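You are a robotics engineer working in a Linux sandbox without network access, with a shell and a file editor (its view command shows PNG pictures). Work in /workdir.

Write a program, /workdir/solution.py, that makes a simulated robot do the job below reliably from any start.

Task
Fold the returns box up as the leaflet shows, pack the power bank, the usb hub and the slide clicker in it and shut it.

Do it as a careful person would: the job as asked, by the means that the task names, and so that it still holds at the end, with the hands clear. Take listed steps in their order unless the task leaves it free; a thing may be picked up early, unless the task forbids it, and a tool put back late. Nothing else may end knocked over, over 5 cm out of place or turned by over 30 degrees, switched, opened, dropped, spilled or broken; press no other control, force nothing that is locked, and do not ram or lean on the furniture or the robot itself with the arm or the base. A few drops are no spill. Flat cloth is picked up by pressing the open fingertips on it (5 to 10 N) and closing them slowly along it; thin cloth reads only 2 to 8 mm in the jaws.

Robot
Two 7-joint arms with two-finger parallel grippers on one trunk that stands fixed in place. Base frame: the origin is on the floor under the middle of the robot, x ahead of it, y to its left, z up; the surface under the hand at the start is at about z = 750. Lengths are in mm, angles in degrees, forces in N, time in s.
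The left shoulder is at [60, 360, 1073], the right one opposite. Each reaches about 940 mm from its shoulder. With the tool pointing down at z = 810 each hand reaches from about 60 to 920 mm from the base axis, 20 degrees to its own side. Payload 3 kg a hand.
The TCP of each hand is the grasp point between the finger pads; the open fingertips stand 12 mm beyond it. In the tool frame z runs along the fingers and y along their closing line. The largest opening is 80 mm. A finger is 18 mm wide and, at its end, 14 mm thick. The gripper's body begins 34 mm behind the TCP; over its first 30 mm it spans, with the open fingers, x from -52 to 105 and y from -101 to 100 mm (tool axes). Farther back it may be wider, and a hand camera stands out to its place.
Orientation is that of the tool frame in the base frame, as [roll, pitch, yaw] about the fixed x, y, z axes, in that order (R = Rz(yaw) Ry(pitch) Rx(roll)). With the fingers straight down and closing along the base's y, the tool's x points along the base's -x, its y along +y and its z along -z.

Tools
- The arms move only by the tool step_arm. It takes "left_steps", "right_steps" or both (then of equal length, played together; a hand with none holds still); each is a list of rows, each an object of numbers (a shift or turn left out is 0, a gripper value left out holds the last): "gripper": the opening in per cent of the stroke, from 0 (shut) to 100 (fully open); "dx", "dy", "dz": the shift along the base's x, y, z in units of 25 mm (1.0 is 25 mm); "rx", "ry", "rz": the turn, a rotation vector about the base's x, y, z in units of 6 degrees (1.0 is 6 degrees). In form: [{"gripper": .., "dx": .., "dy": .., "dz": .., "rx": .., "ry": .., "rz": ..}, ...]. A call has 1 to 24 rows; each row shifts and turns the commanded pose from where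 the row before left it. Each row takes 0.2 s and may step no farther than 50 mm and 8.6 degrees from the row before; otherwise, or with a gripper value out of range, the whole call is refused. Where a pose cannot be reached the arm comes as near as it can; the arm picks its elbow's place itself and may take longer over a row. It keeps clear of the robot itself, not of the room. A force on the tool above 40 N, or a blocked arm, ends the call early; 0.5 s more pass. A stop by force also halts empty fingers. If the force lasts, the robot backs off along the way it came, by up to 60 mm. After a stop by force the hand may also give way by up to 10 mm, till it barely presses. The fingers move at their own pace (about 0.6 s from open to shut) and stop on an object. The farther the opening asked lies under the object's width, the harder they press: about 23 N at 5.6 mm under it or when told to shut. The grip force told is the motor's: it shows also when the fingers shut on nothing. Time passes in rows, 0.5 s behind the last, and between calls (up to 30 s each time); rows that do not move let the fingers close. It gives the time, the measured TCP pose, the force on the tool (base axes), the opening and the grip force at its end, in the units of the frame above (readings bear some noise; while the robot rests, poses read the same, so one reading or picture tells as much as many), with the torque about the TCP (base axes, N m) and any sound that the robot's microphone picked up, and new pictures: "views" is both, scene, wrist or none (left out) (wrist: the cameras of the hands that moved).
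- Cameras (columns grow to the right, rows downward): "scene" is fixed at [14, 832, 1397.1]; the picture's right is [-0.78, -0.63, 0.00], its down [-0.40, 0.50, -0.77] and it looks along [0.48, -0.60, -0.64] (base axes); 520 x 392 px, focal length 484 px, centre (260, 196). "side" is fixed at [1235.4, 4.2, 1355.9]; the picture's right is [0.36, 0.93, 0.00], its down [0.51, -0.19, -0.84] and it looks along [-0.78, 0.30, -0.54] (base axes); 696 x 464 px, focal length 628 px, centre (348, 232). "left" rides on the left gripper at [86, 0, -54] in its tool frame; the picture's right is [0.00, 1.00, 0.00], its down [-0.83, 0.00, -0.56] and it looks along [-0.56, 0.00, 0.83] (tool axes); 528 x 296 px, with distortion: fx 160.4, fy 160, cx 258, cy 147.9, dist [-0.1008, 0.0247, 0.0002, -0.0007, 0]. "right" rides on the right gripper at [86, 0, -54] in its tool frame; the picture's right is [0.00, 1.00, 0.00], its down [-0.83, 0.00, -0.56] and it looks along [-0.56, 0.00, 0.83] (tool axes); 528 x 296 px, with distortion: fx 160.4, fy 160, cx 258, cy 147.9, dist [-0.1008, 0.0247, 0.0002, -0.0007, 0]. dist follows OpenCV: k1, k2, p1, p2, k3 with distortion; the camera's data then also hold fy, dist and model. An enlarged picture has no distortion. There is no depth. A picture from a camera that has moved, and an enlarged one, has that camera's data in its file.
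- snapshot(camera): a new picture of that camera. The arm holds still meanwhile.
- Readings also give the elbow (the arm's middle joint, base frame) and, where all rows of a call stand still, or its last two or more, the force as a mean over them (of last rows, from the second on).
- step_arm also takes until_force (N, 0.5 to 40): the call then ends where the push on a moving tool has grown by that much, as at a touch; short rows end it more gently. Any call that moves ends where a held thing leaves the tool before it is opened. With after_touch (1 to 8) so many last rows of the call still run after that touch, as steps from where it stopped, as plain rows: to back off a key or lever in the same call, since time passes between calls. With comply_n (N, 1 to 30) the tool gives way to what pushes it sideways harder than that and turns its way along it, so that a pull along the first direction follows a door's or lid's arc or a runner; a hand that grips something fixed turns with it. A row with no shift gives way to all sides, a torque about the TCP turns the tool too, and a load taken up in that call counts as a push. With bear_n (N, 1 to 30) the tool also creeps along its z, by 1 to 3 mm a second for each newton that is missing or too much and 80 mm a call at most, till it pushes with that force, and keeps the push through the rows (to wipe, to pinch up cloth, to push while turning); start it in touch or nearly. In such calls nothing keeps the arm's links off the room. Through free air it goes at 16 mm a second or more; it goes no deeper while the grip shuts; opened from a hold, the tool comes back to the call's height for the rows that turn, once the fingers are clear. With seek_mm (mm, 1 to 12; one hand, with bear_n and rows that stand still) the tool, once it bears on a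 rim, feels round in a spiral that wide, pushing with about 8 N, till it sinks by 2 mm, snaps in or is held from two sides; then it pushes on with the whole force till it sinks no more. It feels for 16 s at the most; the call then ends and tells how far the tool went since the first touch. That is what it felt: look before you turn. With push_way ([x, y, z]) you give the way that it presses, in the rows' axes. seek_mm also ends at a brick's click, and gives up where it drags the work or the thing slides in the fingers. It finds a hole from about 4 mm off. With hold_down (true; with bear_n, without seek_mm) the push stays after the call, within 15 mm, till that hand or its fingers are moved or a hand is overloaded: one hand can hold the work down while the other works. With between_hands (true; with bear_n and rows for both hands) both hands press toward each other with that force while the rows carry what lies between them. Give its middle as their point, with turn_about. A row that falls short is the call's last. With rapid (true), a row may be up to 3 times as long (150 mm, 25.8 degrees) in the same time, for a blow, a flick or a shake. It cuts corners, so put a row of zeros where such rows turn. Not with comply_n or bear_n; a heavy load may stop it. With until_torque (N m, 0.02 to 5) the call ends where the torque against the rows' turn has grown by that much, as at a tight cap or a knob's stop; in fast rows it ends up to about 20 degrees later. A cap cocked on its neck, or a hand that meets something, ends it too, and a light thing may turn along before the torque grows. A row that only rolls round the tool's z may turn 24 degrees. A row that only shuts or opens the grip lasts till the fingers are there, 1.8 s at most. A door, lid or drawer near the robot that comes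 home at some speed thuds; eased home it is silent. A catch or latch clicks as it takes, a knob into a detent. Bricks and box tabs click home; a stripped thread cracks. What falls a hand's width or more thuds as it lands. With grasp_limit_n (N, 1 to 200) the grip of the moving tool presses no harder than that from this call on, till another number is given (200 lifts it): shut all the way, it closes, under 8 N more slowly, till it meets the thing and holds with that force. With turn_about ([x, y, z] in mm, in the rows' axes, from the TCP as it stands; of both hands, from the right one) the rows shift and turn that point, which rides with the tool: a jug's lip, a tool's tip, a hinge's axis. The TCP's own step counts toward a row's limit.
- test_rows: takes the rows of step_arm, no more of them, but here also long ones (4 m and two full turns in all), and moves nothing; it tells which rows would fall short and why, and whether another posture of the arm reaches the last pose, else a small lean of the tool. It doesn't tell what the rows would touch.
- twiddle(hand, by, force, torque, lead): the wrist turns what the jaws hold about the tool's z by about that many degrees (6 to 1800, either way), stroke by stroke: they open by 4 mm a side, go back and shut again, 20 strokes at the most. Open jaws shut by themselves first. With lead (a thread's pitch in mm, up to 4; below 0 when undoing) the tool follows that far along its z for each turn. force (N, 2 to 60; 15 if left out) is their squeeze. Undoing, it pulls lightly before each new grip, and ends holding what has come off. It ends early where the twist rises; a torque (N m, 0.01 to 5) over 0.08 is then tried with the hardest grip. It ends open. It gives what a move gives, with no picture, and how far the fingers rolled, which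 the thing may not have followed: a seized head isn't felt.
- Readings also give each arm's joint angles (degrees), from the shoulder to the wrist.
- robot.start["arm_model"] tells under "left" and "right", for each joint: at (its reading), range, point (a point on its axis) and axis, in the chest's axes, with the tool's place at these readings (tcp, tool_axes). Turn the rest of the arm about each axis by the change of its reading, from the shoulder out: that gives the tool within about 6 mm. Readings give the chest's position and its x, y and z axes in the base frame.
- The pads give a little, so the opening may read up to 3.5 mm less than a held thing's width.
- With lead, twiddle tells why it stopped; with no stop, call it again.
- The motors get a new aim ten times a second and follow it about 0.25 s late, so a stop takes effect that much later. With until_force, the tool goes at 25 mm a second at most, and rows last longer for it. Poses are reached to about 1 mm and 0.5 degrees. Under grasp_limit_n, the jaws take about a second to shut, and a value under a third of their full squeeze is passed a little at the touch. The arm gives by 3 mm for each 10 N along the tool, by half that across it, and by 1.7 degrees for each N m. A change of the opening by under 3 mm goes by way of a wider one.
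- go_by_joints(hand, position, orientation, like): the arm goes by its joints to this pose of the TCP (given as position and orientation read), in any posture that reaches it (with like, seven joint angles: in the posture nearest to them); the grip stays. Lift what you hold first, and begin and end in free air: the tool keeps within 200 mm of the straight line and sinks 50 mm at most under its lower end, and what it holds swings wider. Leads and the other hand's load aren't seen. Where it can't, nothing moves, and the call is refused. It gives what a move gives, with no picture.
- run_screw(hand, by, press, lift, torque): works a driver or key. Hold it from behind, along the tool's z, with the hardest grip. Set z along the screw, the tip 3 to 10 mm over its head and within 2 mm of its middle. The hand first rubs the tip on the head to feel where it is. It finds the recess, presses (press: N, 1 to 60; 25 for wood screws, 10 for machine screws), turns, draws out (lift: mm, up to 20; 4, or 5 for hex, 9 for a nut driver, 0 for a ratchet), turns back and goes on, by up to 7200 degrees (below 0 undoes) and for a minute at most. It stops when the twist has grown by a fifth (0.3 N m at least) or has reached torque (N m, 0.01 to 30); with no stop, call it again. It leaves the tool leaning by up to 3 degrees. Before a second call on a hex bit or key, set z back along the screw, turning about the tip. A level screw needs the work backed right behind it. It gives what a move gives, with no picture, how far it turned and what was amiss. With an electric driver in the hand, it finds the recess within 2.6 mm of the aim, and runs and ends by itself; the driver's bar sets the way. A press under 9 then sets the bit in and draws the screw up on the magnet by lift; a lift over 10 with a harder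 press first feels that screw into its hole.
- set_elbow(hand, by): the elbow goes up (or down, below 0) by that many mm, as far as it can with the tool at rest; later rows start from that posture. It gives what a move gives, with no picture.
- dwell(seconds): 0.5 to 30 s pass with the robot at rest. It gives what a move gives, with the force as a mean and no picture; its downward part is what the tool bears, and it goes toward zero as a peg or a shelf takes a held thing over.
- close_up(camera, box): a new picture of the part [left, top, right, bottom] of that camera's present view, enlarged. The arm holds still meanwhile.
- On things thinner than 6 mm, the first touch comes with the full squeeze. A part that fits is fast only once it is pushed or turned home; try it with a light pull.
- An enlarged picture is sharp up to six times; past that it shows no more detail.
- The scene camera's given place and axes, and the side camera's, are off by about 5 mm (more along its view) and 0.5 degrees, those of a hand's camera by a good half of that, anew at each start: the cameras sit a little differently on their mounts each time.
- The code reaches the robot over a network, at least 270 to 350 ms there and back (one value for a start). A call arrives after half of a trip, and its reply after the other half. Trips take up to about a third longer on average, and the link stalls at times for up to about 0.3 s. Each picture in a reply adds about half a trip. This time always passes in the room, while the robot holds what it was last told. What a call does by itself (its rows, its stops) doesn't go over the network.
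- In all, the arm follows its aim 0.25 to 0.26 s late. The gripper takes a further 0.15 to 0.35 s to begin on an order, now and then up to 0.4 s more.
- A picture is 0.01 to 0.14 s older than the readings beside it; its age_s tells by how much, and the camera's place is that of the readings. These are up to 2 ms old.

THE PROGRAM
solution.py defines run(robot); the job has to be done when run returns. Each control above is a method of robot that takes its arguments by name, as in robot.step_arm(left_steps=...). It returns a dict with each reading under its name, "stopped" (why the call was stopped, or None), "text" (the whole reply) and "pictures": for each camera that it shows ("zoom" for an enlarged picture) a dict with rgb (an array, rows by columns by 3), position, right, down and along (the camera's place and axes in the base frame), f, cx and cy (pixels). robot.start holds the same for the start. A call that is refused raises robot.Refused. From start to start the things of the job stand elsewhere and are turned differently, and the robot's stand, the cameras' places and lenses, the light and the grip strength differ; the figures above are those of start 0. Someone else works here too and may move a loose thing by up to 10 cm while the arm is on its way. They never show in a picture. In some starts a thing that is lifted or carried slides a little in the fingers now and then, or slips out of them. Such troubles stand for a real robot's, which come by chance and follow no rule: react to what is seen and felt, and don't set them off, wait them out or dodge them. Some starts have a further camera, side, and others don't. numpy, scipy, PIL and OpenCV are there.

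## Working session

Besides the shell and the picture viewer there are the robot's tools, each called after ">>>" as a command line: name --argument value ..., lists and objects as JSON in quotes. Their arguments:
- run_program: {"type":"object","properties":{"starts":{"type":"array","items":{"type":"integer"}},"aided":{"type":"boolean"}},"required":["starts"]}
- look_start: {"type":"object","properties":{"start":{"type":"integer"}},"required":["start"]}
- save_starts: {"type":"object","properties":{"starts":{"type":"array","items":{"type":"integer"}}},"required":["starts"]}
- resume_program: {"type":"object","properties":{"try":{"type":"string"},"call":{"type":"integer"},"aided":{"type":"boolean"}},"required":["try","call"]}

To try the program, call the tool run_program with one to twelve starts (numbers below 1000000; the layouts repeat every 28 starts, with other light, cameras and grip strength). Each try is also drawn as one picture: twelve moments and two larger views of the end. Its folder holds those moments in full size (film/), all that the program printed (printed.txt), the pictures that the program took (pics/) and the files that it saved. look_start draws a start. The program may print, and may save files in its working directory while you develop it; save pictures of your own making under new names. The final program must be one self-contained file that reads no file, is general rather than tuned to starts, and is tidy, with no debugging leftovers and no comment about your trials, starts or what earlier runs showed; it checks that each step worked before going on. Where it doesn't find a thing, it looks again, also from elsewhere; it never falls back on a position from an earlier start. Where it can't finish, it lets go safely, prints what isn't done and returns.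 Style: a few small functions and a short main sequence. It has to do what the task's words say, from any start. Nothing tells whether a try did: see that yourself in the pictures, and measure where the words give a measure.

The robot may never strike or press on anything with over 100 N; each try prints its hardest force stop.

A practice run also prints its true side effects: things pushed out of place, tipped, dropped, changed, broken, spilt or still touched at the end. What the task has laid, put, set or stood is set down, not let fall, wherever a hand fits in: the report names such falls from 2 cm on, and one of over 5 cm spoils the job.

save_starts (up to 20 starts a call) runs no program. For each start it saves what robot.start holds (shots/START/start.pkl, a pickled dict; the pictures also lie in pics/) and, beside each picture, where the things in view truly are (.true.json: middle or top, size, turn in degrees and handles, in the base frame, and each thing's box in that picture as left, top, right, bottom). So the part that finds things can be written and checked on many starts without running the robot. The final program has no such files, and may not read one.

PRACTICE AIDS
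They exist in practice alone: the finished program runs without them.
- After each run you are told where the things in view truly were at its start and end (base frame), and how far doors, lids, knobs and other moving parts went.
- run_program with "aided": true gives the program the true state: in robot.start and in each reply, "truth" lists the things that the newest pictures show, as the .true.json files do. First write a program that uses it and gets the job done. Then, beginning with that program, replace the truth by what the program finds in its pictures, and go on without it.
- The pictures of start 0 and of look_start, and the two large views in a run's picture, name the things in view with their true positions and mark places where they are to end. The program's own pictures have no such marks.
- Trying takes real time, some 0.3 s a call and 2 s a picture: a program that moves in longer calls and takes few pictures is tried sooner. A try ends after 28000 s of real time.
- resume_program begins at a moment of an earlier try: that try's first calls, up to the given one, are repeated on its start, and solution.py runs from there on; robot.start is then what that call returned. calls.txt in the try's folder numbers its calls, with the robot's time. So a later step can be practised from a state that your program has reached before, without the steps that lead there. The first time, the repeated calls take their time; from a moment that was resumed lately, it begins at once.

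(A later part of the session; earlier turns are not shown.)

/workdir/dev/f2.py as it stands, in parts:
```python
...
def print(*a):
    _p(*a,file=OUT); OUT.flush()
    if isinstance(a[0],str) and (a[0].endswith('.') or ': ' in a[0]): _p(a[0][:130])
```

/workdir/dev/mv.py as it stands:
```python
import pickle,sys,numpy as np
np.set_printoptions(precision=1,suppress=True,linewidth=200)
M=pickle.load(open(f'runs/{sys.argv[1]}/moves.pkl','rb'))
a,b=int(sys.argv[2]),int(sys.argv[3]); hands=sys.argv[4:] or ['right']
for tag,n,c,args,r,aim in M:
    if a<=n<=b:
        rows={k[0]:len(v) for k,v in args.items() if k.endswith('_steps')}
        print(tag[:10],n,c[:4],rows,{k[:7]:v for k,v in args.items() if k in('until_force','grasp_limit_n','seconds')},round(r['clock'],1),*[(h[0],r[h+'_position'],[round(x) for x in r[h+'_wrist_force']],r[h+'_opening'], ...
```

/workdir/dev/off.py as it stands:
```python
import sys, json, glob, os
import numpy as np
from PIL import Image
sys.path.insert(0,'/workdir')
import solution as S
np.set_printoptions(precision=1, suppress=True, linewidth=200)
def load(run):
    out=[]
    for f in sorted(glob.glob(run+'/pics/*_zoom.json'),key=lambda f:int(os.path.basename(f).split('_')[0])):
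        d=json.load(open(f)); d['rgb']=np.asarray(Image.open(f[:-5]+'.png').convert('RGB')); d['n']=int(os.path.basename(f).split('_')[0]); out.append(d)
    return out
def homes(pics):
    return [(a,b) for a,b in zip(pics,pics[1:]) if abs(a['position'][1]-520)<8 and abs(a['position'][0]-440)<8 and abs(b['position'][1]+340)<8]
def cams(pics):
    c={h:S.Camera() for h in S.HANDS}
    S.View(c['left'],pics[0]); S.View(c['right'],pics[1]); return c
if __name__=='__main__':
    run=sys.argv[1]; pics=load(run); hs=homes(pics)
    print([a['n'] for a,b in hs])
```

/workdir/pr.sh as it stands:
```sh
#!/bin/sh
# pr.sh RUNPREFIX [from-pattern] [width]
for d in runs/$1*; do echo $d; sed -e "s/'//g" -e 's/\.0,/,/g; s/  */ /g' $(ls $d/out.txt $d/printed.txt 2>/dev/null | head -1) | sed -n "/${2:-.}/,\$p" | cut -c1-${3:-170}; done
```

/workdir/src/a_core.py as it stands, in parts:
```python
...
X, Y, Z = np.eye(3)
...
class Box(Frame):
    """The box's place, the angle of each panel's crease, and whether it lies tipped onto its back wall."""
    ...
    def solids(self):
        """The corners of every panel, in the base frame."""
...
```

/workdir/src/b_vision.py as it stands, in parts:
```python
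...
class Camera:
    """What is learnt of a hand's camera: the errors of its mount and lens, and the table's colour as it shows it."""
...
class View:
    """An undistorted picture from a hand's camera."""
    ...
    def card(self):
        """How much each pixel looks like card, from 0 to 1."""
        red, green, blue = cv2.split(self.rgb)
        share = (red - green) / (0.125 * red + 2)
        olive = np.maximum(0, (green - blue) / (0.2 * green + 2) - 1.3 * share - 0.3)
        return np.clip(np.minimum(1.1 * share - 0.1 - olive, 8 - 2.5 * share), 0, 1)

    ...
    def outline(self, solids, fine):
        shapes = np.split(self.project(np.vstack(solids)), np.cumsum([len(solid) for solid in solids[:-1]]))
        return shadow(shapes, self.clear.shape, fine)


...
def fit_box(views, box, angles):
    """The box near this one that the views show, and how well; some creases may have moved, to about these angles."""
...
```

>>> run_program --starts '[9,7,0,3]' --aided true

```text
start 9: the program ran to its end; ended at 1352 s after 494 calls; force stops 0; side effects: none; picture: runs/078_start9/film.png
truly, at the start (base frame, mm): returns box middle [448.0, 176.0, 751.0], turned 24.0 degrees; power bank middle [367.0, -133.0, 760.0], turned 86.0 degrees; returns box inside top [447.0, 177.0, 753.0], turned 24.0 degrees; usb hub middle [468.0, -219.0, 759.0], turned -77.0 degrees; slide clicker middle [584.0, -98.0, 760.0], turned -168.0 degrees; returns box right side middle [564.0, 228.0, 751.0], turned to 0.0 degrees (shut 90.0, open 0.0); returns box right back ear middle [521.0, 321.0, 751.0], turned to 0.0 degrees (shut 90.0, open 0.0); returns box back wall middle [406.0, 269.0, 751.0], turned to -0.0 degrees (shut 90.0, open 0.0); returns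 box right front ear middle [606.0, 135.0, 751.0], turned to -0.0 degrees (shut 90.0, open 0.0); returns box front wall middle [490.0, 83.0, 751.0], turned to -0.0 degrees (shut 90.0, open 0.0); returns box right lid wing middle [470.0, 408.0, 751.0], turned to 0.0 degrees (shut 90.0, open 0.0); returns box inner wall middle [514.0, 31.0, 751.0], turned to -0.0 degrees (shut 90.0, open 0.0); returns box wall top middle [502.0, 56.0, 751.0], turned to -0.0 degrees (shut 90.0, open 0.0); returns box lid middle [365.0, 357.0, 751.0], turned to -0.0 degrees (shut 90.0, open 0.0); returns box left side middle [332.0, 123.0, 751.0], turned to 0.0 degrees (shut 90.0, open 0.0); returns box left front ear middle [375.0, 30.0, 751.0], turned to -0.0 degrees (shut 90.0, open 0.0)
truly, at the end (base frame, mm): returns box middle [423.0, 1.0, 751.0], turned -91.0 degrees; power bank middle [423.0, 64.0, 763.0], turned 89.0 degrees; returns box inside top [425.0, 1.0, 753.0], turned -91.0 degrees; usb hub middle [425.0, 5.0, 762.0], turned 179.0 degrees; slide clicker middle [426.0, -51.0, 763.0], turned 89.0 degrees; returns box right lid wing middle [423.0, -97.0, 782.0], turned to 87.9 degrees (shut 90.0, open 0.0); returns box right side middle [421.0, -100.0, 777.0], turned to 89.8 degrees (shut 90.0, open 0.0); returns box right back ear middle [495.0, -73.0, 777.0], turned to 90.0 degrees (shut 90.0, open 0.0); returns box right front ear middle [348.0, -70.0, 777.0], turned to 89.6 degrees (shut 90.0, open 0.0); returns box lid middle [427.0, 1.0, 802.0], turned to 90.2 degrees (shut 90.0, open 0.0); returns box wall top middle [349.0, 2.0, 803.0], turned to 84.7 degrees (shut 90.0, open 0.0); returns box back wall middle [499.0, 0.0, 777.0], turned to 90.5 degrees (shut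 90.0, open 0.0); returns box lid flap middle [361.0, 2.0, 780.0], turned to 103.3 degrees (shut 90.0, open 0.0); returns box inner wall middle [353.0, 2.0, 778.0], turned to 94.4 degrees (shut 90.0, open 0.0); returns box front wall middle [346.0, 2.0, 777.0], turned to 89.5 degrees (shut 90.0, open 0.0)
truly, parts that move: returns box right side turns from 90 (shut) to 0 (open) degrees: 0 at the start, 0 to 153.7 on the way, 89.8 at the end; returns box right back ear turns from 90 (shut) to 0 (open) degrees: 0 at the start, -55.4 to 150.9 on the way, 90 at the end; returns box back wall turns from 90 (shut) to 0 (open) degrees: -0 at the start, -0.8 to 90.5 on the way, 90.5 at the end; returns box right front ear turns from 90 (shut) to 0 (open) degrees: -0 at the start, -55.4 to 151.1 on the way, 89.6 at the end; returns box front wall turns from 90 (shut) to 0 (open) degrees: -0 at the start, -1.3 to 90.5 on the way, 89.5 at the end; returns box right lid wing turns from 90 (shut) to 0 (open) degrees: 0 at the start, -0.1 to 101.4 on the way, 87.9 at the end; returns box inner wall turns from 90 (shut) to 0 (open) degrees: -0 at the start, -0 to 111.1 on the way, 94.4 at the end; returns box wall top turns from 90 (shut) to 0 (open) degrees: -0 at the start, -0.3 to 97.9 on the way, 84.7 at the end
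The box is folded up, packed and shut.

start 7: the program ran to its end; ended at 1485 s after 550 calls; force stops 1, the hardest at 40 N; side effects: none; picture: runs/078_start7/film.png
truly, at the start (base frame, mm): returns box middle [705.0, 333.0, 751.0], turned -4.0 degrees; power bank middle [700.0, 49.0, 760.0], turned 137.0 degrees; returns box inside top [705.0, 335.0, 753.0], turned -4.0 degrees; usb hub middle [683.0, -108.0, 759.0], turned 33.0 degrees; slide clicker middle [798.0, -98.0, 760.0], turned 151.0 degrees; returns box left back ear middle [586.0, 444.0, 751.0], turned to 0.0 degrees (shut 90.0, open 0.0); returns box left side middle [578.0, 343.0, 751.0], turned to 0.0 degrees (shut 90.0, open 0.0); returns box left lid wing middle [604.0, 544.0, 751.0], turned to 0.0 degrees (shut 90.0, open 0.0); returns box back wall middle [713.0, 435.0, 751.0], turned to -0.0 degrees (shut 90.0, open 0.0); returns box left front ear middle [570.0, 241.0, 751.0], turned to -0.0 degrees (shut 90.0, open 0.0); returns box lid middle [720.0, 532.0, 751.0], turned to 0.0 degrees (shut 90.0, open 0.0); returns box front wall middle [697.0, 231.0, 751.0], turned to -0.0 degrees (shut 90.0, open 0.0); returns box lid flap middle [727.0, 624.0, 751.0], turned to 0.0 degrees (shut 90.0, open 0.0); returns box wall top middle [695.0, 202.0, 751.0], turned to -0.0 degrees (shut 90.0, open 0.0); returns box inner wall middle [692.0, 174.0, 751.0], turned to -0.0 degrees (shut 90.0, open 0.0); returns box right back ear middle [839.0, 425.0, 751.0], turned to 0.0 degrees (shut 90.0, open 0.0)
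truly, at the end (base frame, mm): returns box middle [592.0, 5.0, 751.0], turned -89.0 degrees; power bank middle [600.0, 70.0, 763.0], turned 90.0 degrees; returns box inside top [594.0, 5.0, 753.0], turned -89.0 degrees; usb hub middle [593.0, 10.0, 762.0], turned 1.0 degrees; slide clicker middle [599.0, -47.0, 763.0], turned 90.0 degrees; returns box right lid wing middle [596.0, -93.0, 783.0], turned to 87.8 degrees (shut 90.0, open 0.0); returns box right front ear middle [520.0, -68.0, 777.0], turned to 89.6 degrees (shut 90.0, open 0.0); returns box right side middle [594.0, -97.0, 777.0], turned to 89.3 degrees (shut 90.0, open 0.0); returns box wall top middle [519.0, 4.0, 803.0], turned to 84.9 degrees (shut 90.0, open 0.0)
truly, parts that move: returns box left back ear turns from 90 (shut) to 0 (open) degrees: 0 at the start, -43.8 to 150.5 on the way, 89.6 at the end; returns box left side turns from 90 (shut) to 0 (open) degrees: 0 at the start, 0 to 150.5 on the way, 89.8 at the end; returns box left lid wing turns from 90 (shut) to 0 (open) degrees: 0 at the start, -1.5 to 102.8 on the way, 87.9 at the end; returns box back wall turns from 90 (shut) to 0 (open) degrees: -0 at the start, -1 to 43.9 on the way, 39.2 at the end; returns box left front ear turns from 90 (shut) to 0 (open) degrees: -0 at the start, -43.9 to 151 on the way, 89.6 at the end; returns box lid turns from 90 (shut) to 0 (open) degrees: 0 at the start, -0.1 to 91.3 on the way, 91.3 at the end; returns box front wall turns from 90 (shut) to 0 (open) degrees: -0 at the start, -0.6 to 90.5 on the way, 89.5 at the end; returns box lid flap turns from 90 (shut) to 0 (open) degrees: 0 at the start, 0 to 172 on the way, 103.3 at the end
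slide_blank: stopped in row 8 (right hand): the force on the tool passed its limit at 40 N (the readings are from after the stop);
roll_front: stopped in row 20 (right hand): the held thing left the tool; the commanded pose is now the measured one
The box is folded up, packed and shut.

start 0: the program ran to its end; ended at 1330 s after 493 calls; force stops 1, the hardest at 40 N; side effects: none; picture: runs/078_start0/film.png
truly, at the start (base frame, mm): returns box middle [491.0, 329.0, 751.0], turned -21.0 degrees; power bank middle [508.0, 2.0, 760.0], turned -39.0 degrees; returns box inside top [491.0, 331.0, 753.0], turned -21.0 degrees; usb hub middle [661.0, 117.0, 759.0], turned 81.0 degrees; slide clicker middle [629.0, 3.0, 760.0], turned -115.0 degrees; returns box left side middle [372.0, 376.0, 751.0], turned to 0.0 degrees (shut 90.0, open 0.0); returns box left back ear middle [410.0, 471.0, 751.0], turned to 0.0 degrees (shut 90.0, open 0.0); returns box back wall middle [528.0, 425.0, 751.0], turned to -0.0 degrees (shut 90.0, open 0.0); returns box left front ear middle [335.0, 281.0, 751.0], turned to -0.0 degrees (shut 90.0, open 0.0); returns box left lid wing middle [456.0, 560.0, 751.0], turned to 0.0 degrees (shut 90.0, open 0.0); returns box lid middle [564.0, 515.0, 751.0], turned to 0.0 degrees (shut 90.0, open 0.0); returns box front wall middle [453.0, 234.0, 751.0], turned to -0.0 degrees (shut 90.0, open 0.0); returns box right front ear middle [571.0, 188.0, 751.0], turned to -0.0 degrees (shut 90.0, open 0.0); returns box wall top middle [443.0, 207.0, 751.0], turned to -0.0 degrees (shut 90.0, open 0.0); returns box inner wall middle [432.0, 181.0, 751.0], turned to -0.0 degrees (shut 90.0, open 0.0); returns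 box right side middle [609.0, 283.0, 751.0], turned to 0.0 degrees (shut 90.0, open 0.0)
truly, at the end (base frame, mm): returns box middle [434.0, 0.0, 751.0], turned -89.0 degrees; power bank middle [440.0, 65.0, 763.0], turned -89.0 degrees; returns box inside top [436.0, 0.0, 753.0], turned -89.0 degrees; usb hub middle [437.0, 6.0, 762.0], turned 1.0 degrees; slide clicker middle [442.0, -51.0, 763.0], turned -89.0 degrees; returns box right lid wing middle [437.0, -98.0, 783.0], turned to 87.9 degrees (shut 90.0, open 0.0); returns box right side middle [436.0, -102.0, 777.0], turned to 89.6 degrees (shut 90.0, open 0.0); returns box right front ear middle [362.0, -74.0, 777.0], turned to 89.6 degrees (shut 90.0, open 0.0); returns box right back ear middle [508.0, -72.0, 777.0], turned to 90.0 degrees (shut 90.0, open 0.0); returns box lid middle [439.0, 0.0, 803.0], turned to 89.4 degrees (shut 90.0, open 0.0); returns box wall top middle [360.0, -1.0, 803.0], turned to 85.9 degrees (shut 90.0, open 0.0); returns box lid flap middle [372.0, -1.0, 782.0], turned to 103.3 degrees (shut 90.0, open 0.0); returns box inner wall middle [364.0, -1.0, 778.0], turned to 93.3 degrees (shut 90.0, open 0.0)
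truly, parts that move: returns box left side turns from 90 (shut) to 0 (open) degrees: 0 at the start, -0.2 to 152.3 on the way, 90.3 at the end; returns box left back ear turns from 90 (shut) to 0 (open) degrees: 0 at the start, -50.4 to 151.8 on the way, 90 at the end; returns box back wall turns from 90 (shut) to 0 (open) degrees: -0 at the start, -1.3 to 44.2 on the way, 39.9 at the end; returns box left front ear turns from 90 (shut) to 0 (open) degrees: -0 at the start, -50.5 to 151.6 on the way, 89.6 at the end; returns box left lid wing turns from 90 (shut) to 0 (open) degrees: 0 at the start, 0 to 100.1 on the way, 88 at the end; returns box lid turns from 90 (shut) to 0 (open) degrees: 0 at the start, -0.1 to 89.4 on the way, 89.4 at the end; returns box front wall turns from 90 (shut) to 0 (open) degrees: -0 at the start, -1 to 90.5 on the way, 89.5 at the end; returns box right front ear turns from 90 (shut) to 0 (open) degrees: -0 at the start, -47.2 to 150.3 on the way, 89.6 at the end
slide_blank: stopped in row 8 (right hand): the force on the tool passed its limit at 40 N (the readings are from after the stop);
The box is folded up, packed and shut.

start 3: the program ran to its end; ended at 1361 s after 490 calls; force stops 0; side effects: none; picture: runs/078_start3/film.png
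truly, at the start (base frame, mm): returns box middle [518.0, 137.0, 751.0], turned -8.0 degrees; power bank middle [324.0, -186.0, 760.0], turned -174.0 degrees; returns box inside top [518.0, 139.0, 753.0], turned -8.0 degrees; usb hub middle [484.0, -183.0, 759.0], turned 43.0 degrees; slide clicker middle [394.0, -232.0, 760.0], turned -12.0 degrees; returns box back wall middle [533.0, 239.0, 751.0], turned to -0.0 degrees (shut 90.0, open 0.0); returns box right back ear middle [658.0, 220.0, 751.0], turned to 0.0 degrees (shut 90.0, open 0.0); returns box lid middle [547.0, 335.0, 751.0], turned to 0.0 degrees (shut 90.0, open 0.0); returns box right side middle [644.0, 119.0, 751.0], turned to 0.0 degrees (shut 90.0, open 0.0); returns box left back ear middle [407.0, 257.0, 751.0], turned to 0.0 degrees (shut 90.0, open 0.0); returns box right lid wing middle [663.0, 321.0, 751.0], turned to 0.0 degrees (shut 90.0, open 0.0); returns box inner wall middle [495.0, -20.0, 751.0], turned to -0.0 degrees (shut 90.0, open 0.0); returns box left side middle [392.0, 156.0, 751.0], turned to 0.0 degrees (shut 90.0, open 0.0); returns box left lid wing middle [432.0, 355.0, 751.0], turned to 0.0 degrees (shut 90.0, open 0.0); returns box front wall middle [503.0, 36.0, 751.0], turned to -0.0 degrees (shut 90.0, open 0.0); leaflet middle [844.0, 226.0, 883.0], turned -109.0 degrees
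truly, at the end (base frame, mm): returns box middle [423.0, 0.0, 751.0], turned -90.0 degrees; returns box inside top [425.0, 0.0, 753.0], turned -90.0 degrees; usb hub middle [426.0, 6.0, 762.0], turned -1.0 degrees; slide clicker middle [426.0, -54.0, 763.0], turned -91.0 degrees; returns box right lid wing middle [424.0, -98.0, 783.0], turned to 87.9 degrees (shut 90.0, open 0.0); returns box right side middle [423.0, -102.0, 777.0], turned to 89.6 degrees (shut 90.0, open 0.0); returns box right back ear middle [496.0, -74.0, 777.0], turned to 90.0 degrees (shut 90.0, open 0.0); returns box right front ear middle [350.0, -72.0, 777.0], turned to 89.6 degrees (shut 90.0, open 0.0); returns box lid middle [428.0, 0.0, 803.0], turned to 89.6 degrees (shut 90.0, open 0.0); returns box wall top middle [350.0, 0.0, 803.0], turned to 85.5 degrees (shut 90.0, open 0.0); returns box lid flap middle [362.0, 0.0, 782.0], turned to 103.3 degrees (shut 90.0, open 0.0); returns box back wall middle [500.0, -1.0, 777.0], turned to 90.2 degrees (shut 90.0, open 0.0); returns box inner wall middle [354.0, 0.0, 778.0], turned to 93.6 degrees (shut 90.0, open 0.0)
truly, parts that move: returns box back wall turns from 90 (shut) to 0 (open) degrees: -0 at the start, -1.3 to 90.2 on the way, 90.2 at the end; returns box right back ear turns from 90 (shut) to 0 (open) degrees: 0 at the start, -50.8 to 150.6 on the way, 90 at the end; returns box lid turns from 90 (shut) to 0 (open) degrees: 0 at the start, -0.1 to 89.6 on the way, 89.6 at the end; returns box right side turns from 90 (shut) to 0 (open) degrees: 0 at the start, 0 to 152.4 on the way, 89.6 at the end; returns box left back ear turns from 90 (shut) to 0 (open) degrees: 0 at the start, -44.1 to 151.3 on the way, 90 at the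 end; returns box right lid wing turns from 90 (shut) to 0 (open) degrees: 0 at the start, -0.1 to 101.3 on the way, 87.9 at the end; returns box inner wall turns from 90 (shut) to 0 (open) degrees: -0 at the start, -0 to 111.7 on the way, 93.6 at the end; returns box left side turns from 90 (shut) to 0 (open) degrees: 0 at the start, 0 to 150.5 on the way, 89.8 at the end
The box is folded up, packed and shut.
```

```bash
cd /workdir; cp -r src src_078; ./pr.sh 078_start "^seat_tabs" 200 | grep -v "errs\|hover"
```

```text
runs/078_start0
seat_tabs 263 742 [439.3 10.2] 0.0 err [-0.7 -0.8] fw:88/89 wt:83/88 iw:97/92 clk 2
raise_flap 281 794 [441.8 11.9] 0.1 err [-0.2 -1.1] flap:19/18 clk 2
 hold 296 [0.7 0.9 1.2] [-0.7 -0.8 17.2] {back wall: -0.1, lid: 19.1, flap: 29.5, near wing: 0.2, far wing: 16.3} z 751.0
raise_back 303 859 [442. 11.7] 0.2 err [ 0. -1.3] bw:46/-0 lid:4/7 flap:23/24 clk 2
rock 315 886 [438.7 10.9] -0.1 err [ -0.3 -18.1] base:39/0 bw:39/40 clk 2
 hold 329 [3.5 0. 1.2] [-1.7 -4.1 15.7] {back wall: 39.5, lid: 3.6, flap: 23.7, near wing: 0.2, far wing: 103.8} z 807.0
fold_far_wing 336 940 [439.7 12.4] 0.3 err [ -0.3 -16.6] base:39/0 fw:62/61 clk 2
 hold 350 [ 0. -1.7 18.1] [-3.8 0.1 1.5] {back wall: 39.4, lid: 3.4, flap: 23.7, near wing: 100.1, far wing: 60.7} z 807.0
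fold_near_wing 357 995 [442.6 12.6] 0.7 err [ 0.6 -16.4] base:39/0 nw:58/58 clk 2
 hold 374 [-2.9 -0.3 9.1] [-1. -2. 14.4] {back wall: 39.3, lid: 3.6, flap: 172, near wing: 58.4, far wing: 60.7} z 807.0
fold_flap 381 1072 [442.7 12.1] 0.8 err [ -0.3 -16.9] base:38/0 flap:103/104 clk 2
rock 393 1105 [441. 10.1] 0.8 err [ 0. -0.9] lid:10/4 clk 2
slide_tray 405 1130 [468.9 25.6] -2.7 err [-0.1 -0.4] clk 2
carry 422 1163 [469. 25.6] -2.6 err [-0. -0.4] clk 2
carry 440 1199 [468.9 25.6] -2.6 err [-0.1 -0.4] clk 2
carry 457 1232 [470.2 25.4] -2.6 err [ 0.2 -0.6] clk 2
packed 459 316.0 {power: [404, 36, 90.0], usb h: [464, 28, 90.0], slide: [520, 28, 90.0]} 3
slide_tray 471 1264 [432.9 -0.2] -89.8 err [ 0.9 -1.2] clk 2
tuck_lid 483 1295 [434.5 -1.3] -89.2 err [ 1.5 -1.3] bw:92/40 lid:73/74 nw:88/88 fw:88/88 clk 2
press_lid 493 1329 [435.5 -1.7] -89.1 err [ 1.5 -1.7] bw:92/40 lid:90/89 clk 2
The box is folded up, packed and shut.
runs/078_start3
seat_tabs 260 737 [387. -26.7] -0.4 err [ 0. -0.7] fw:89/89 wt:81/88 iw:99/91 clk 2
raise_flap 278 791 [389.2 -27. ] -0.7 err [-0.8 0. ] flap:17/18 clk 2
 hold 293 [-0.5 0.9 2. ] [-1.9 -0.4 16.8] {back wall: 90, lid: 20, flap: 27.8, near wing: 0.2, far wing: 16.5} z 751.0
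raise_back 300 858 [389.5 -27.6] -0.4 err [-0.5 -0.6] bw:47/44 lid:4/8 flap:24/23 clk 2
rock 312 887 [388.9 -25.9] -0.5 err [ -1.1 -19.9] base:40/0 bw:40/40 clk 2
 hold 327 [ 3.4 -0.5 0. ] [-2.1 -7.4 18.5] {back wall: 39.7, lid: 4.4, flap: 22.9, near wing: 0.2, far wing: 101.3} z 809.0
fold_far_wing 334 946 [389.2 -21.5] -0.6 err [ -0.8 -16.5] base:39/0 fw:59/59 clk 2
 hold 348 [-1.9 -1.1 16.2] [-3.3 -0.5 0.6] {back wall: 39.6, lid: 4, flap: 22.8, near wing: 102.8, far wing: 59.2} z 808.0
fold_near_wing 355 1004 [390.6 -20.9] -0.5 err [ -0.4 -15.9] base:38/0 nw:56/60 clk 2
 hold 372 [-1.5 3. 16.9] [ 0.2 -4. 17.2] {back wall: 39.3, lid: 4.2, flap: 172, near wing: 60.1, far wing: 59.2} z 808.0
fold_flap 379 1093 [389.8 -21.6] -0.5 err [ -0.2 -15.6] base:38/0 flap:104/104 clk 2
rock 391 1126 [390. -23.9] 1.2 err [0. 0.1] clk 2
slide_tray 403 1152 [441.7 27.3] -3.0 err [0.7 0.3] clk 2
carry 420 1188 [441.7 26.7] -3.1 err [ 0.7 -0.3] clk 2
carry 438 1226 [441.5 27.6] -3.3 err [0.5 0.6] clk 2
carry 455 1261 [441.6 26.5] -3.1 err [ 0.6 -0.5] clk 2
packed 457 268.0 {power: [376, 32, 90.0], usb h: [436, 32, 90.0], slide: [496, 28, 90.0]} 3
slide_tray 468 1292 [421.7 1.2] -90.1 err [-0.3 -0.8] clk 2
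tuck_lid 480 1326 [420.3 -0.7] -91.2 err [-0.7 -0.7] bw:90/90 lid:72/71 nw:88/88 fw:88/88 clk 2
press_lid 490 1360 [423.5 -1.1] -90.7 err [ 0.5 -1.1] lid:92/90 clk 2
The box is folded up, packed and shut.
runs/078_start7
seat_tabs 302 852 [584.6 60.1] 1.4 err [1.6 0.1] fw:91/89 wt:80/87 iw:100/92 clk 2
slide_tray 313 875 [562.9 51.4] -0.2 err [0.9 0.4] clk 2
raise_flap 332 929 [566.6 51.5] -0.4 err [1.6 0.5] flap:18/18 clk 2
 hold 348 [-0.4 -1.1 0.6] [-1.8 -0.8 18.2] {back wall: 0, lid: 20.2, flap: 27.6, near wing: 0.2, far wing: 15.3} z 751.0
raise_back 355 998 [566.8 50.5] -0.4 err [0.8 0.5] bw:45/44 lid:8/8 flap:21/23 clk 2
rock 367 1026 [568.1 52.6] -0.3 err [ 2.1 -16.4] base:39/0 clk 2
 hold 383 [3.8 1.4 0.5] [-1.4 -4.2 15.8] {back wall: 39.5, lid: 4.5, flap: 23, near wing: 0.2, far wing: 100.8} z 809.0
fold_far_wing 390 1088 [567.6 53.7] -0.6 err [ 1.6 -16.3] base:39/0 fw:61/59 clk 2
 hold 405 [-1.2 -1.2 17.7] [-2.1 -0.1 -0.1] {back wall: 39.5, lid: 4, flap: 23, near wing: 102.8, far wing: 58.9} z 808.0
fold_near_wing 412 1145 [570.7 53. ] -0.1 err [ 1.7 -16. ] base:39/0 nw:60/60 clk 2
 hold 431 [-1.1 0.5 11. ] [-3.7 -1.9 16.6] {back wall: 39.3, lid: 3.9, flap: 172, near wing: 60, far wing: 58.9} z 807.0
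fold_flap 438 1226 [571. 52.2] 0.0 err [ 2. -15.8] base:39/0 flap:102/104 clk 2
rock 450 1256 [570.9 52.6] -0.1 err [ 1.9 -0.4] lid:11/5 clk 2
slide_tray 462 1281 [588.1 25.4] -2.9 err [2.1 0.4] clk 2
carry 479 1315 [588.1 25.1] -2.9 err [2.1 0.1] clk 2
carry 497 1353 [588.1 25.3] -2.9 err [2.1 0.3] clk 2
carry 514 1387 [588.9 25.4] -2.9 err [1.9 0.4] clk 2
packed 516 472.0 {power: [524, 36, 90.0], usb h: [584, 28, 90.0], slide: [640, 28, 90.0]} 3
slide_tray 527 1418 [590.6 3.9] -89.9 err [ 1.6 -0.1] clk 2
tuck_lid 539 1451 [592.7 5. ] -89.0 err [1.7 0. ] bw:88/39 lid:72/72 nw:88/88 fw:88/87 clk 2
press_lid 549 1484 [593.4 5.2] -89.2 err [1.4 0.2] bw:88/39 lid:97/91 clk 2
The box is folded up, packed and shut.
runs/078_start9
seat_tabs 250 713 [394. -22.9] 0.9 err [-0. 1.1] fw:89/89 wt:86/86 iw:94/93 clk 2
raise_flap 268 766 [394. -21.3] 1.4 err [0. 0.7] flap:17/18 clk 2
 hold 283 [ 0.3 -0.2 1.5] [-0.9 -0.7 18.3] {back wall: -0.5, lid: 25, flap: 26.9, near wing: 0.2, far wing: 16.4} z 751.0
raise_back 290 833 [394.9 -21.1] 1.5 err [-0.1 1.9] bw:39/-0 lid:13/10 flap:21/23 clk 2
rock 302 862 [396.4 -16.2] 1.5 err [ 0.4 -11.2] base:37/0 clk 2
 hold 317 [3.2 0.9 0.3] [-0.7 -4.8 17.1] {back wall: 38, lid: 6.2, flap: 23, near wing: 0.2, far wing: 101.4} z 810.0
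fold_far_wing 324 919 [396.3 -15.8] 1.4 err [ 0.3 -12.8] base:37/0 fw:59/59 clk 2
 hold 339 [-1.9 -1.4 21.6] [-4. 0. 0.8] {back wall: 37.5, lid: 5.7, flap: 22.9, near wing: 98.1, far wing: 59.3} z 809.0
fold_near_wing 346 977 [398.4 -14.5] 1.8 err [ 0.4 -10.5] base:36/0 nw:54/57 clk 2
 hold 365 [-0.4 0.8 13.4] [-3.7 -4.7 16.2] {back wall: 37, lid: 5.6, flap: 172, near wing: 57.2, far wing: 59.2} z 808.0
fold_flap 372 1067 [399.5 -15. ] 2.2 err [ 0.5 -11. ] base:36/0 flap:104/104 clk 2
rock 394 1120 [400.9 -15.7] 4.3 err [-0.1 1.3] clk 2
slide_tray 406 1145 [445.7 30.6] -3.0 err [0.7 2.6] clk 2
carry 423 1179 [445.7 29.6] -3.0 err [0.7 1.6] bw:33/36 lid:11/8 clk 2
carry 441 1216 [445.5 29.5] -3.0 err [0.5 1.5] clk 2
carry 458 1251 [445.4 29.2] -3.0 err [0.4 1.2] clk 2
packed 460 272.0 {power: [380, 32, 90.0], usb h: [440, 32, 90.0], slide: [496, 32, 90.0]} 3
slide_tray 472 1283 [420.6 3.3] -89.2 err [-0.4 0.3] bw:35/36 lid:10/8 clk 2
tuck_lid 484 1316 [421.8 2.5] -90.9 err [-0.2 1.5] bw:91/90 lid:75/74 nw:88/88 fw:88/88 clk 2
press_lid 494 1350 [422.7 2. ] -90.9 err [-0.3 1. ] lid:90/90 clk 2
The box is folded up, packed and shut.
```

View /workdir/runs/078_start3/film.png

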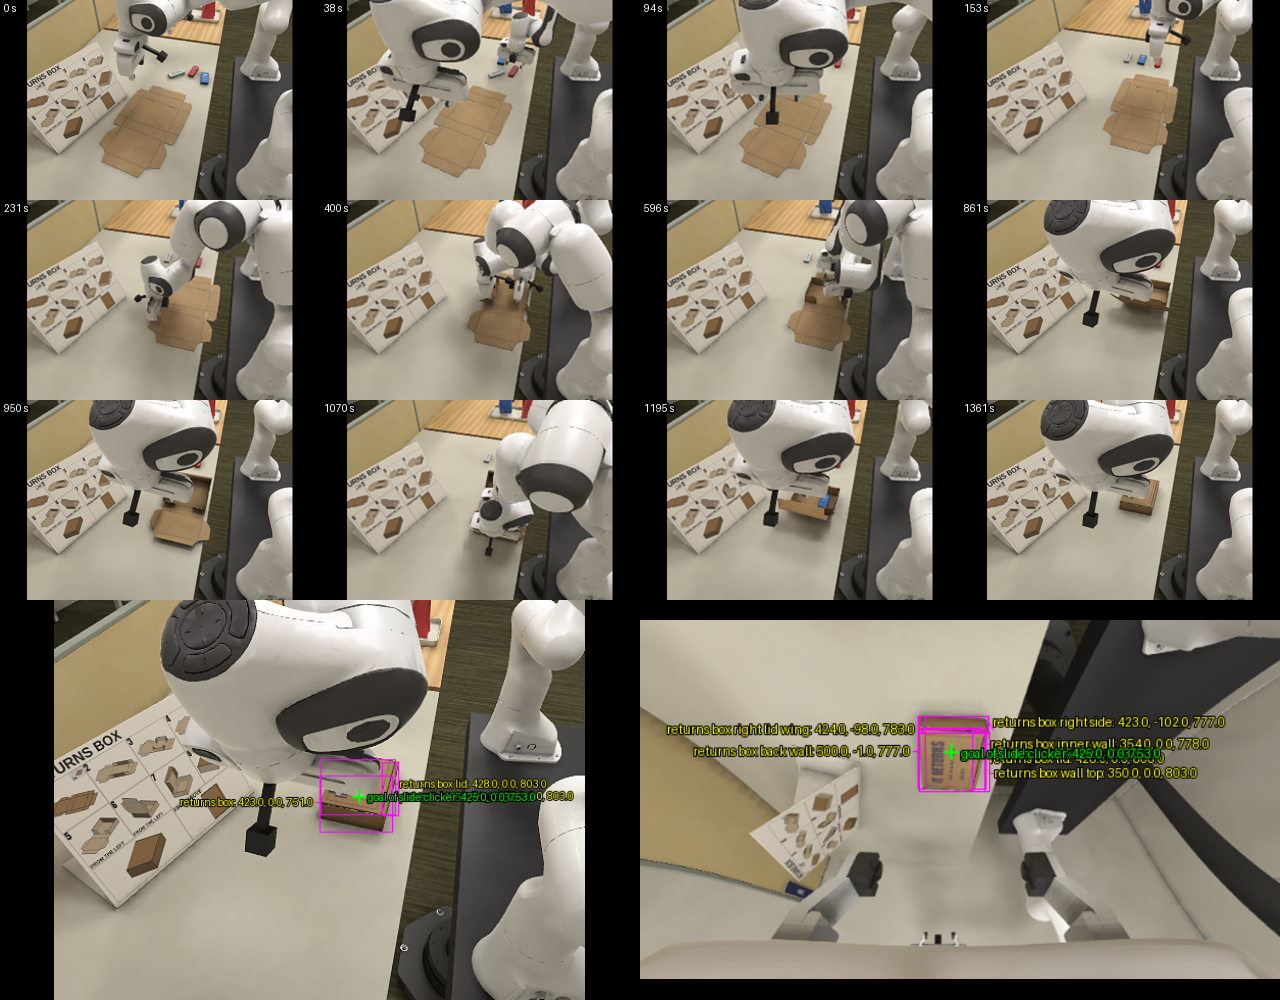

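```bash
cd /workdir; python3 dev/mv.py 078_start9 373 394 right | cut -c1-200; ls shots | tr '\n' ' '; python3 - <<'E'
import json,glob
for d in sorted(glob.glob('shots/*'),key=lambda s:int(s.split('/')[1]) if s.split('/')[1].isdigit() else -1)[:3]:
    for f in glob.glob(d+'/**/*.true.json',recursive=True):
        J=json.load(open(f)); 
        L=J if isinstance(J,list) else J.get('things',J)
        for t in L:
            if isinstance(t,dict) and 'leaflet' in t.get('name',''): print(f,t)
E
grep -n "EDGE" dev/st2.py | head -3
```

```text
rock 374 step {'r': 15} {} 1074.7 ('r', [296.6, 5.7, 842.0], [0, 0, -1], 49.7, 0) 
rock 375 step {'r': 1} {} 1075.7 ('r', [298.1, 3.8, 841.4], [0, 0, -1], 49.7, 0) 
rock 376 step {'r': 11} {'grasp_l': 9} 1081.2 ('r', [298.1, 3.7, 841.4], [0, 0, 0], 2.9, 9) 
rock 377 step {'r': 18} {} 1085.7 ('r', [299.8, -38.2, 794.0], [-2, 0, 5], 2.9, 10) 
rock 378 step {'r': 4} {'grasp_l': 200} 1088.3 ('r', [299.8, -38.3, 794.1], [1, 0, 0], 50.1, 0) 
rock 379 step {'r': 3} {} 1090.0 ('r', [300.1, -38.0, 838.0], [0, 1, -1], 50.1, 0) 
rock 380 step {'l': 13, 'r': 13} {} 1093.6 ('r', [427.6, -242.4, 1155.3], [0, 0, 0], 80.1, 0) 
rock 381 go_b {} {} 1095.2 ('r', [428.1, -242.7, 1155.4], [0, -1, -1], 80.1, 0) 
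rock 382 go_b {} {} 1102.2 ('r', [428.0, -242.8, 1155.5], [0, 1, -1], 80.1, 0) 
rock 385 step {'l': 10, 'r': 10} {} 1108.4 ('r', [532.1, -336.6, 1069.2], [0, 0, -1], 80.1, 0) 
rock 388 step {'r': 9} {} 1112.1 ('r', [529.7, -102.7, 1072.0], [0, 0, 0], 80.1, 0) 
rock 390 step {'l': 10, 'r': 10} {} 1117.4 ('r', [429.4, -237.1, 1158.8], [0, 0, 0], 80.1, 0) 
rock 391 go_b {} {} 1118.5 ('r', [429.6, -237.0, 1158.9], [0, 0, 0], 80.1, 0) 
rock 392 go_b {} {} 1120.0 ('r', [429.5, -237.1, 1159.3], [1, 1, 1], 80.1, 0) 
0 1 10 11 12 13 14 15 16 17 18 19 2 20 21 22 23 24 25 26 27 3 4 5 6 7 8 9 1:EDGE=[307,377,320,277,420,317,427,480,440,267,330,367,370,420,370,313,403,427,327,310,383,420,327,427,320,433,413,437]
```

```bash
cd /workdir; ls shots/3 shots/3/pics 2>/dev/null; python3 - <<'E'
import json,glob
EDGE=[307,377,320,277,420,317,427,480,440,267,330,367,370,420,370,313,403,427,327,310,383,420,327,427,320,433,413,437]
for s in range(28):
    got=None
    for f in glob.glob(f'shots/{s}/**/*.true.json',recursive=True):
        J=json.load(open(f)); L=J if isinstance(J,list) else next(v for v in J.values() if isinstance(v,list))
        for t in L:
            if isinstance(t,dict) and 'leaflet' in t.get('name',''): got=t
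    print(s,EDGE[s],got and {k:v for k,v in got.items() if k not in('box','name')})
E
cat dev/off6.py
```

```text
shots/3:
pics
start.pkl

shots/3/pics:
000_left.json
000_left.png
000_left.true.json
000_right.json
000_right.png
000_right.true.json
000_scene.json
000_scene.png
000_scene.true.json
000_side.json
000_side.png
000_side.true.json
0 307 None
1 377 None
2 320 None
3 277 {'centre': [844.0, 226.0, 883.0], 'size': [420.0, 193.0, 265.0], 'yaw': -109.0, 'tilt': 0, 'foot_top_z': [750.0, 1015.0]}
4 420 None
5 317 {'centre': [849.0, 226.0, 883.0], 'size': [420.0, 193.0, 265.0], 'yaw': -106.0, 'tilt': 0, 'foot_top_z': [750.0, 1015.0]}
6 427 None
7 480 None
8 440 None
9 267 None
10 330 None
11 367 None
12 370 None
13 420 None
14 370 {'centre': [941.0, 175.0, 883.0], 'size': [420.0, 193.0, 265.0], 'yaw': -97.0, 'tilt': 0, 'foot_top_z': [750.0, 1015.0]}
15 313 {'centre': [814.0, 188.0, 883.0], 'size': [420.0, 193.0, 265.0], 'yaw': -95.0, 'tilt': 0, 'foot_top_z': [750.0, 1015.0]}
16 403 None
17 427 None
18 327 {'centre': [833.0, 213.0, 883.0], 'size': [420.0, 193.0, 265.0], 'yaw': -81.0, 'tilt': 0, 'foot_top_z': [750.0, 1015.0]}
19 310 {'centre': [885.0, 238.0, 883.0], 'size': [420.0, 193.0, 265.0], 'yaw': -87.0, 'tilt': 0, 'foot_top_z': [750.0, 1015.0]}
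20 383 None
21 420 None
22 327 None
23 427 None
24 320 None
25 433 None
26 413 None
27 437 None
import sys,pickle,cv2; sys.path.insert(0,'/workdir/dev')
from off import *
run=sys.argv[1]; L=pickle.load(open(f'runs/{run}/log.pkl','rb'))
ims=[]
for n in map(int,sys.argv[2:]):
    e=[e for e in L if e['n']==n][0]
    cams={h:S.Camera() for h in S.HANDS}
    for h in cams: cams[h].error,cams[h].white=e['cams'][h]
    box=S.Box(*e['est'][0][:2],e['est'][1],e['est'][2])
    row=[]
    for h,p in e['views'][-2:]:
        v=S.View(cams[h],p); o=v.outline(box.solids(),3)
        im=cv2.resize(np.dstack([v.card()*200,v.card()*200,v.card()*200]).astype(np.uint8),None,fx=1.5,fy=1.5)
        big=cv2.resize(o,None,fx=1.5,fy=1.5)>0.5
        edge=big^(cv2.erode(big.astype(np.uint8),np.ones((3,3)))>0); im[edge]=(0,0,255); row.append(im)
    ims.append(np.hstack(row))
cv2.imwrite('v/m.png',np.vstack(ims))
```

```bash
cd /workdir; cat dev/off.py; cat > dev/off8.py <<'E'
import sys,pickle,cv2; sys.path.insert(0,'/workdir/dev')
from off import *
run=sys.argv[1]; L=pickle.load(open(f'runs/{run}/log.pkl','rb'))
n=int(sys.argv[2]); i=[k for k,e in enumerate(L) if e['n']==n][0]; e,prev=L[i],L[i-1]
cams={h:S.Camera() for h in S.HANDS}
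for h in cams: cams[h].error,cams[h].white=e['cams'][h]
views=[S.View(cams[h],p) for h,p in e['views'][:2]]
ims=[]
for tipped in (False,True):
    box=S.Box(*prev['est'][0][:2],prev['est'][1],prev['est'][2],tipped)
    b,m=S.fit_box(views,box,{k:box[k] for k in('back wall','lid')}); print(tipped,m,b.origin,b.yaw,b['back wall'],b['lid'])
    row=[]
    for v in views:
        o=v.outline(b.solids(),3)
        im=np.hstack([np.dstack([v.card()*200]*3),v.rgb[...,::-1].clip(0,255)]).astype(np.uint8); big=np.hstack([o,o])>0.5
        im[big^(cv2.erode(big.astype(np.uint8),np.ones((3,3)))>0)]=(0,0,255); row.append(cv2.resize(im,(700,260)))
    ims.append(np.hstack(row))
cv2.imwrite('v/m.png',np.vstack(ims))
E
python3 dev/off8.py 078_start9 394
```

```text
import sys, json, glob, os
import numpy as np
from PIL import Image
sys.path.insert(0,'/workdir')
import solution as S
np.set_printoptions(precision=1, suppress=True, linewidth=200)
def load(run):
    out=[]
    for f in sorted(glob.glob(run+'/pics/*_zoom.json'),key=lambda f:int(os.path.basename(f).split('_')[0])):
        d=json.load(open(f)); d['rgb']=np.asarray(Image.open(f[:-5]+'.png').convert('RGB')); d['n']=int(os.path.basename(f).split('_')[0]); out.append(d)
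    return out
def homes(pics):
    return [(a,b) for a,b in zip(pics,pics[1:]) if abs(a['position'][1]-520)<8 and abs(a['position'][0]-440)<8 and abs(b['position'][1]+340)<8]
def cams(pics):
    c={h:S.Camera() for h in S.HANDS}
    S.View(c['left'],pics[0]); S.View(c['right'],pics[1]); return c
if __name__=='__main__':
    run=sys.argv[1]; pics=load(run); hs=homes(pics)
    print([a['n'] for a,b in hs])
False 0.5992192530901654 [400.8 -15.8 750. ] 4.312359184497704 35.66380700381813 3.8687408210952436
True 0.36008052664353407 [398.5   1.3 750. ] 2.6854646579381867 4.044181659013558 30.273943583174063
```

View /workdir/v/m.png

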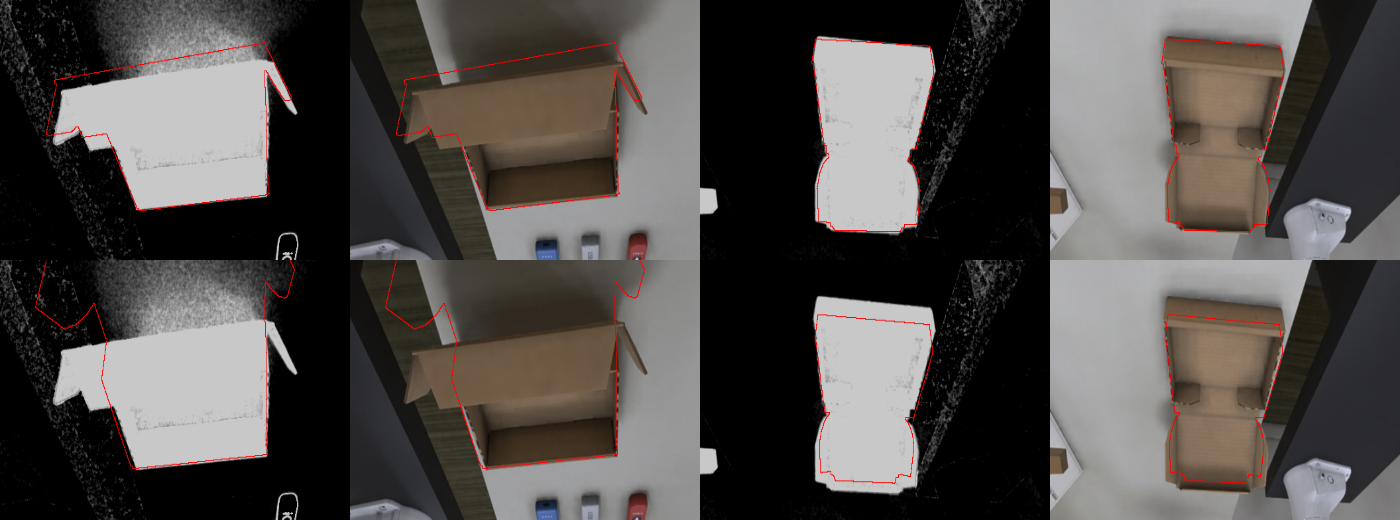

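```bash
cd /workdir; cat > dev/off9.py <<'E'
import sys,pickle,cv2,glob; sys.path.insert(0,'/workdir/dev')
from off import *
import matplotlib; matplotlib.use('Agg'); import matplotlib.pyplot as plt
fig,ax=plt.subplots(2,4,figsize=(16,8))
for k,run in enumerate(sorted(glob.glob('runs/078_*'))):
    L=pickle.load(open(run+'/log.pkl','rb'))
    e=[e for e in L if e['tag']=='rock'][-1]
    cams={h:S.Camera() for h in S.HANDS}
    for h in cams: cams[h].error,cams[h].white=e['cams'][h]
    box=S.Box(*e['est'][0][:2],e['est'][1],e['est'][2])
    for j,(h,p) in enumerate(e['views'][-2:]):
        v=S.View(cams[h],p); o=v.outline(box.solids(),1)
        r,g,b=cv2.split(v.rgb); share=(r-g)/(0.125*r+2); br=g/v.camera.white[1]
        ins=cv2.erode(o,np.ones((15,15)))>0.9; out=cv2.dilate(o,np.ones((15,15)))<0.1
        for m,c in((out,'b'),(ins,'r')): ax[j,k].plot(br[m][::23],share[m][::23],c+'.',ms=1)
        ax[j,k].set_ylim(-.5,3); ax[j,k].set_xlim(0,1.3); ax[j,k].grid(); ax[j,k].set_title(run+h)
plt.tight_layout(); plt.savefig('v/m.png',dpi=70)
E
python3 dev/off9.py
```

```text
Traceback (most recent call last):
  File "/workdir/dev/off9.py", line 3, in <module>
    import matplotlib; matplotlib.use('Agg'); import matplotlib.pyplot as plt
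    ^^^^^^^^^^^^^^^^^
ModuleNotFoundError: No module named 'matplotlib'
```

```bash
cd /workdir; cat > dev/off9.py <<'E'
import sys,pickle,cv2,glob; sys.path.insert(0,'/workdir/dev')
from off import *
W,H=330,300; im=np.full((2*H,4*W,3),255,np.uint8)
for k,run in enumerate(sorted(glob.glob('runs/078_*'))):
    L=pickle.load(open(run+'/log.pkl','rb'))
    e=[e for e in L if e['tag']=='rock'][-1]
    cams={h:S.Camera() for h in S.HANDS}
    for h in cams: cams[h].error,cams[h].white=e['cams'][h]
    box=S.Box(*e['est'][0][:2],e['est'][1],e['est'][2])
    for j,(h,p) in enumerate(e['views'][-2:]):
        v=S.View(cams[h],p); o=v.outline(box.solids(),1)
        r,g,b=cv2.split(v.rgb); share=(r-g)/(0.125*r+2); br=g/v.camera.white[1]
        ins=cv2.erode(o,np.ones((25,25)))>0.9; out=cv2.dilate(o,np.ones((15,15)))<0.1
        P=im[j*H:(j+1)*H,k*W:(k+1)*W]
        X=lambda b:np.clip(b/1.3*W,0,W-1).astype(int); Y=lambda s:np.clip(H-(s+.5)/3.5*H,0,H-1).astype(int)
        for s in(0,.5,1,1.5,2): P[Y(np.array(s)),:]=200
        for t in(0,.25,.5,.75,1): P[:,X(np.array(t))]=200
        for m,c in((out,(255,0,0)),(ins,(0,0,255))): P[Y(share[m][::13]),X(br[m][::13])]=c
        cv2.putText(P,run[5:]+h,(5,15),0,.5,0)
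cv2.imwrite('v/m.png',im)
E
python3 dev/off9.py
```

```text
(no output)
```

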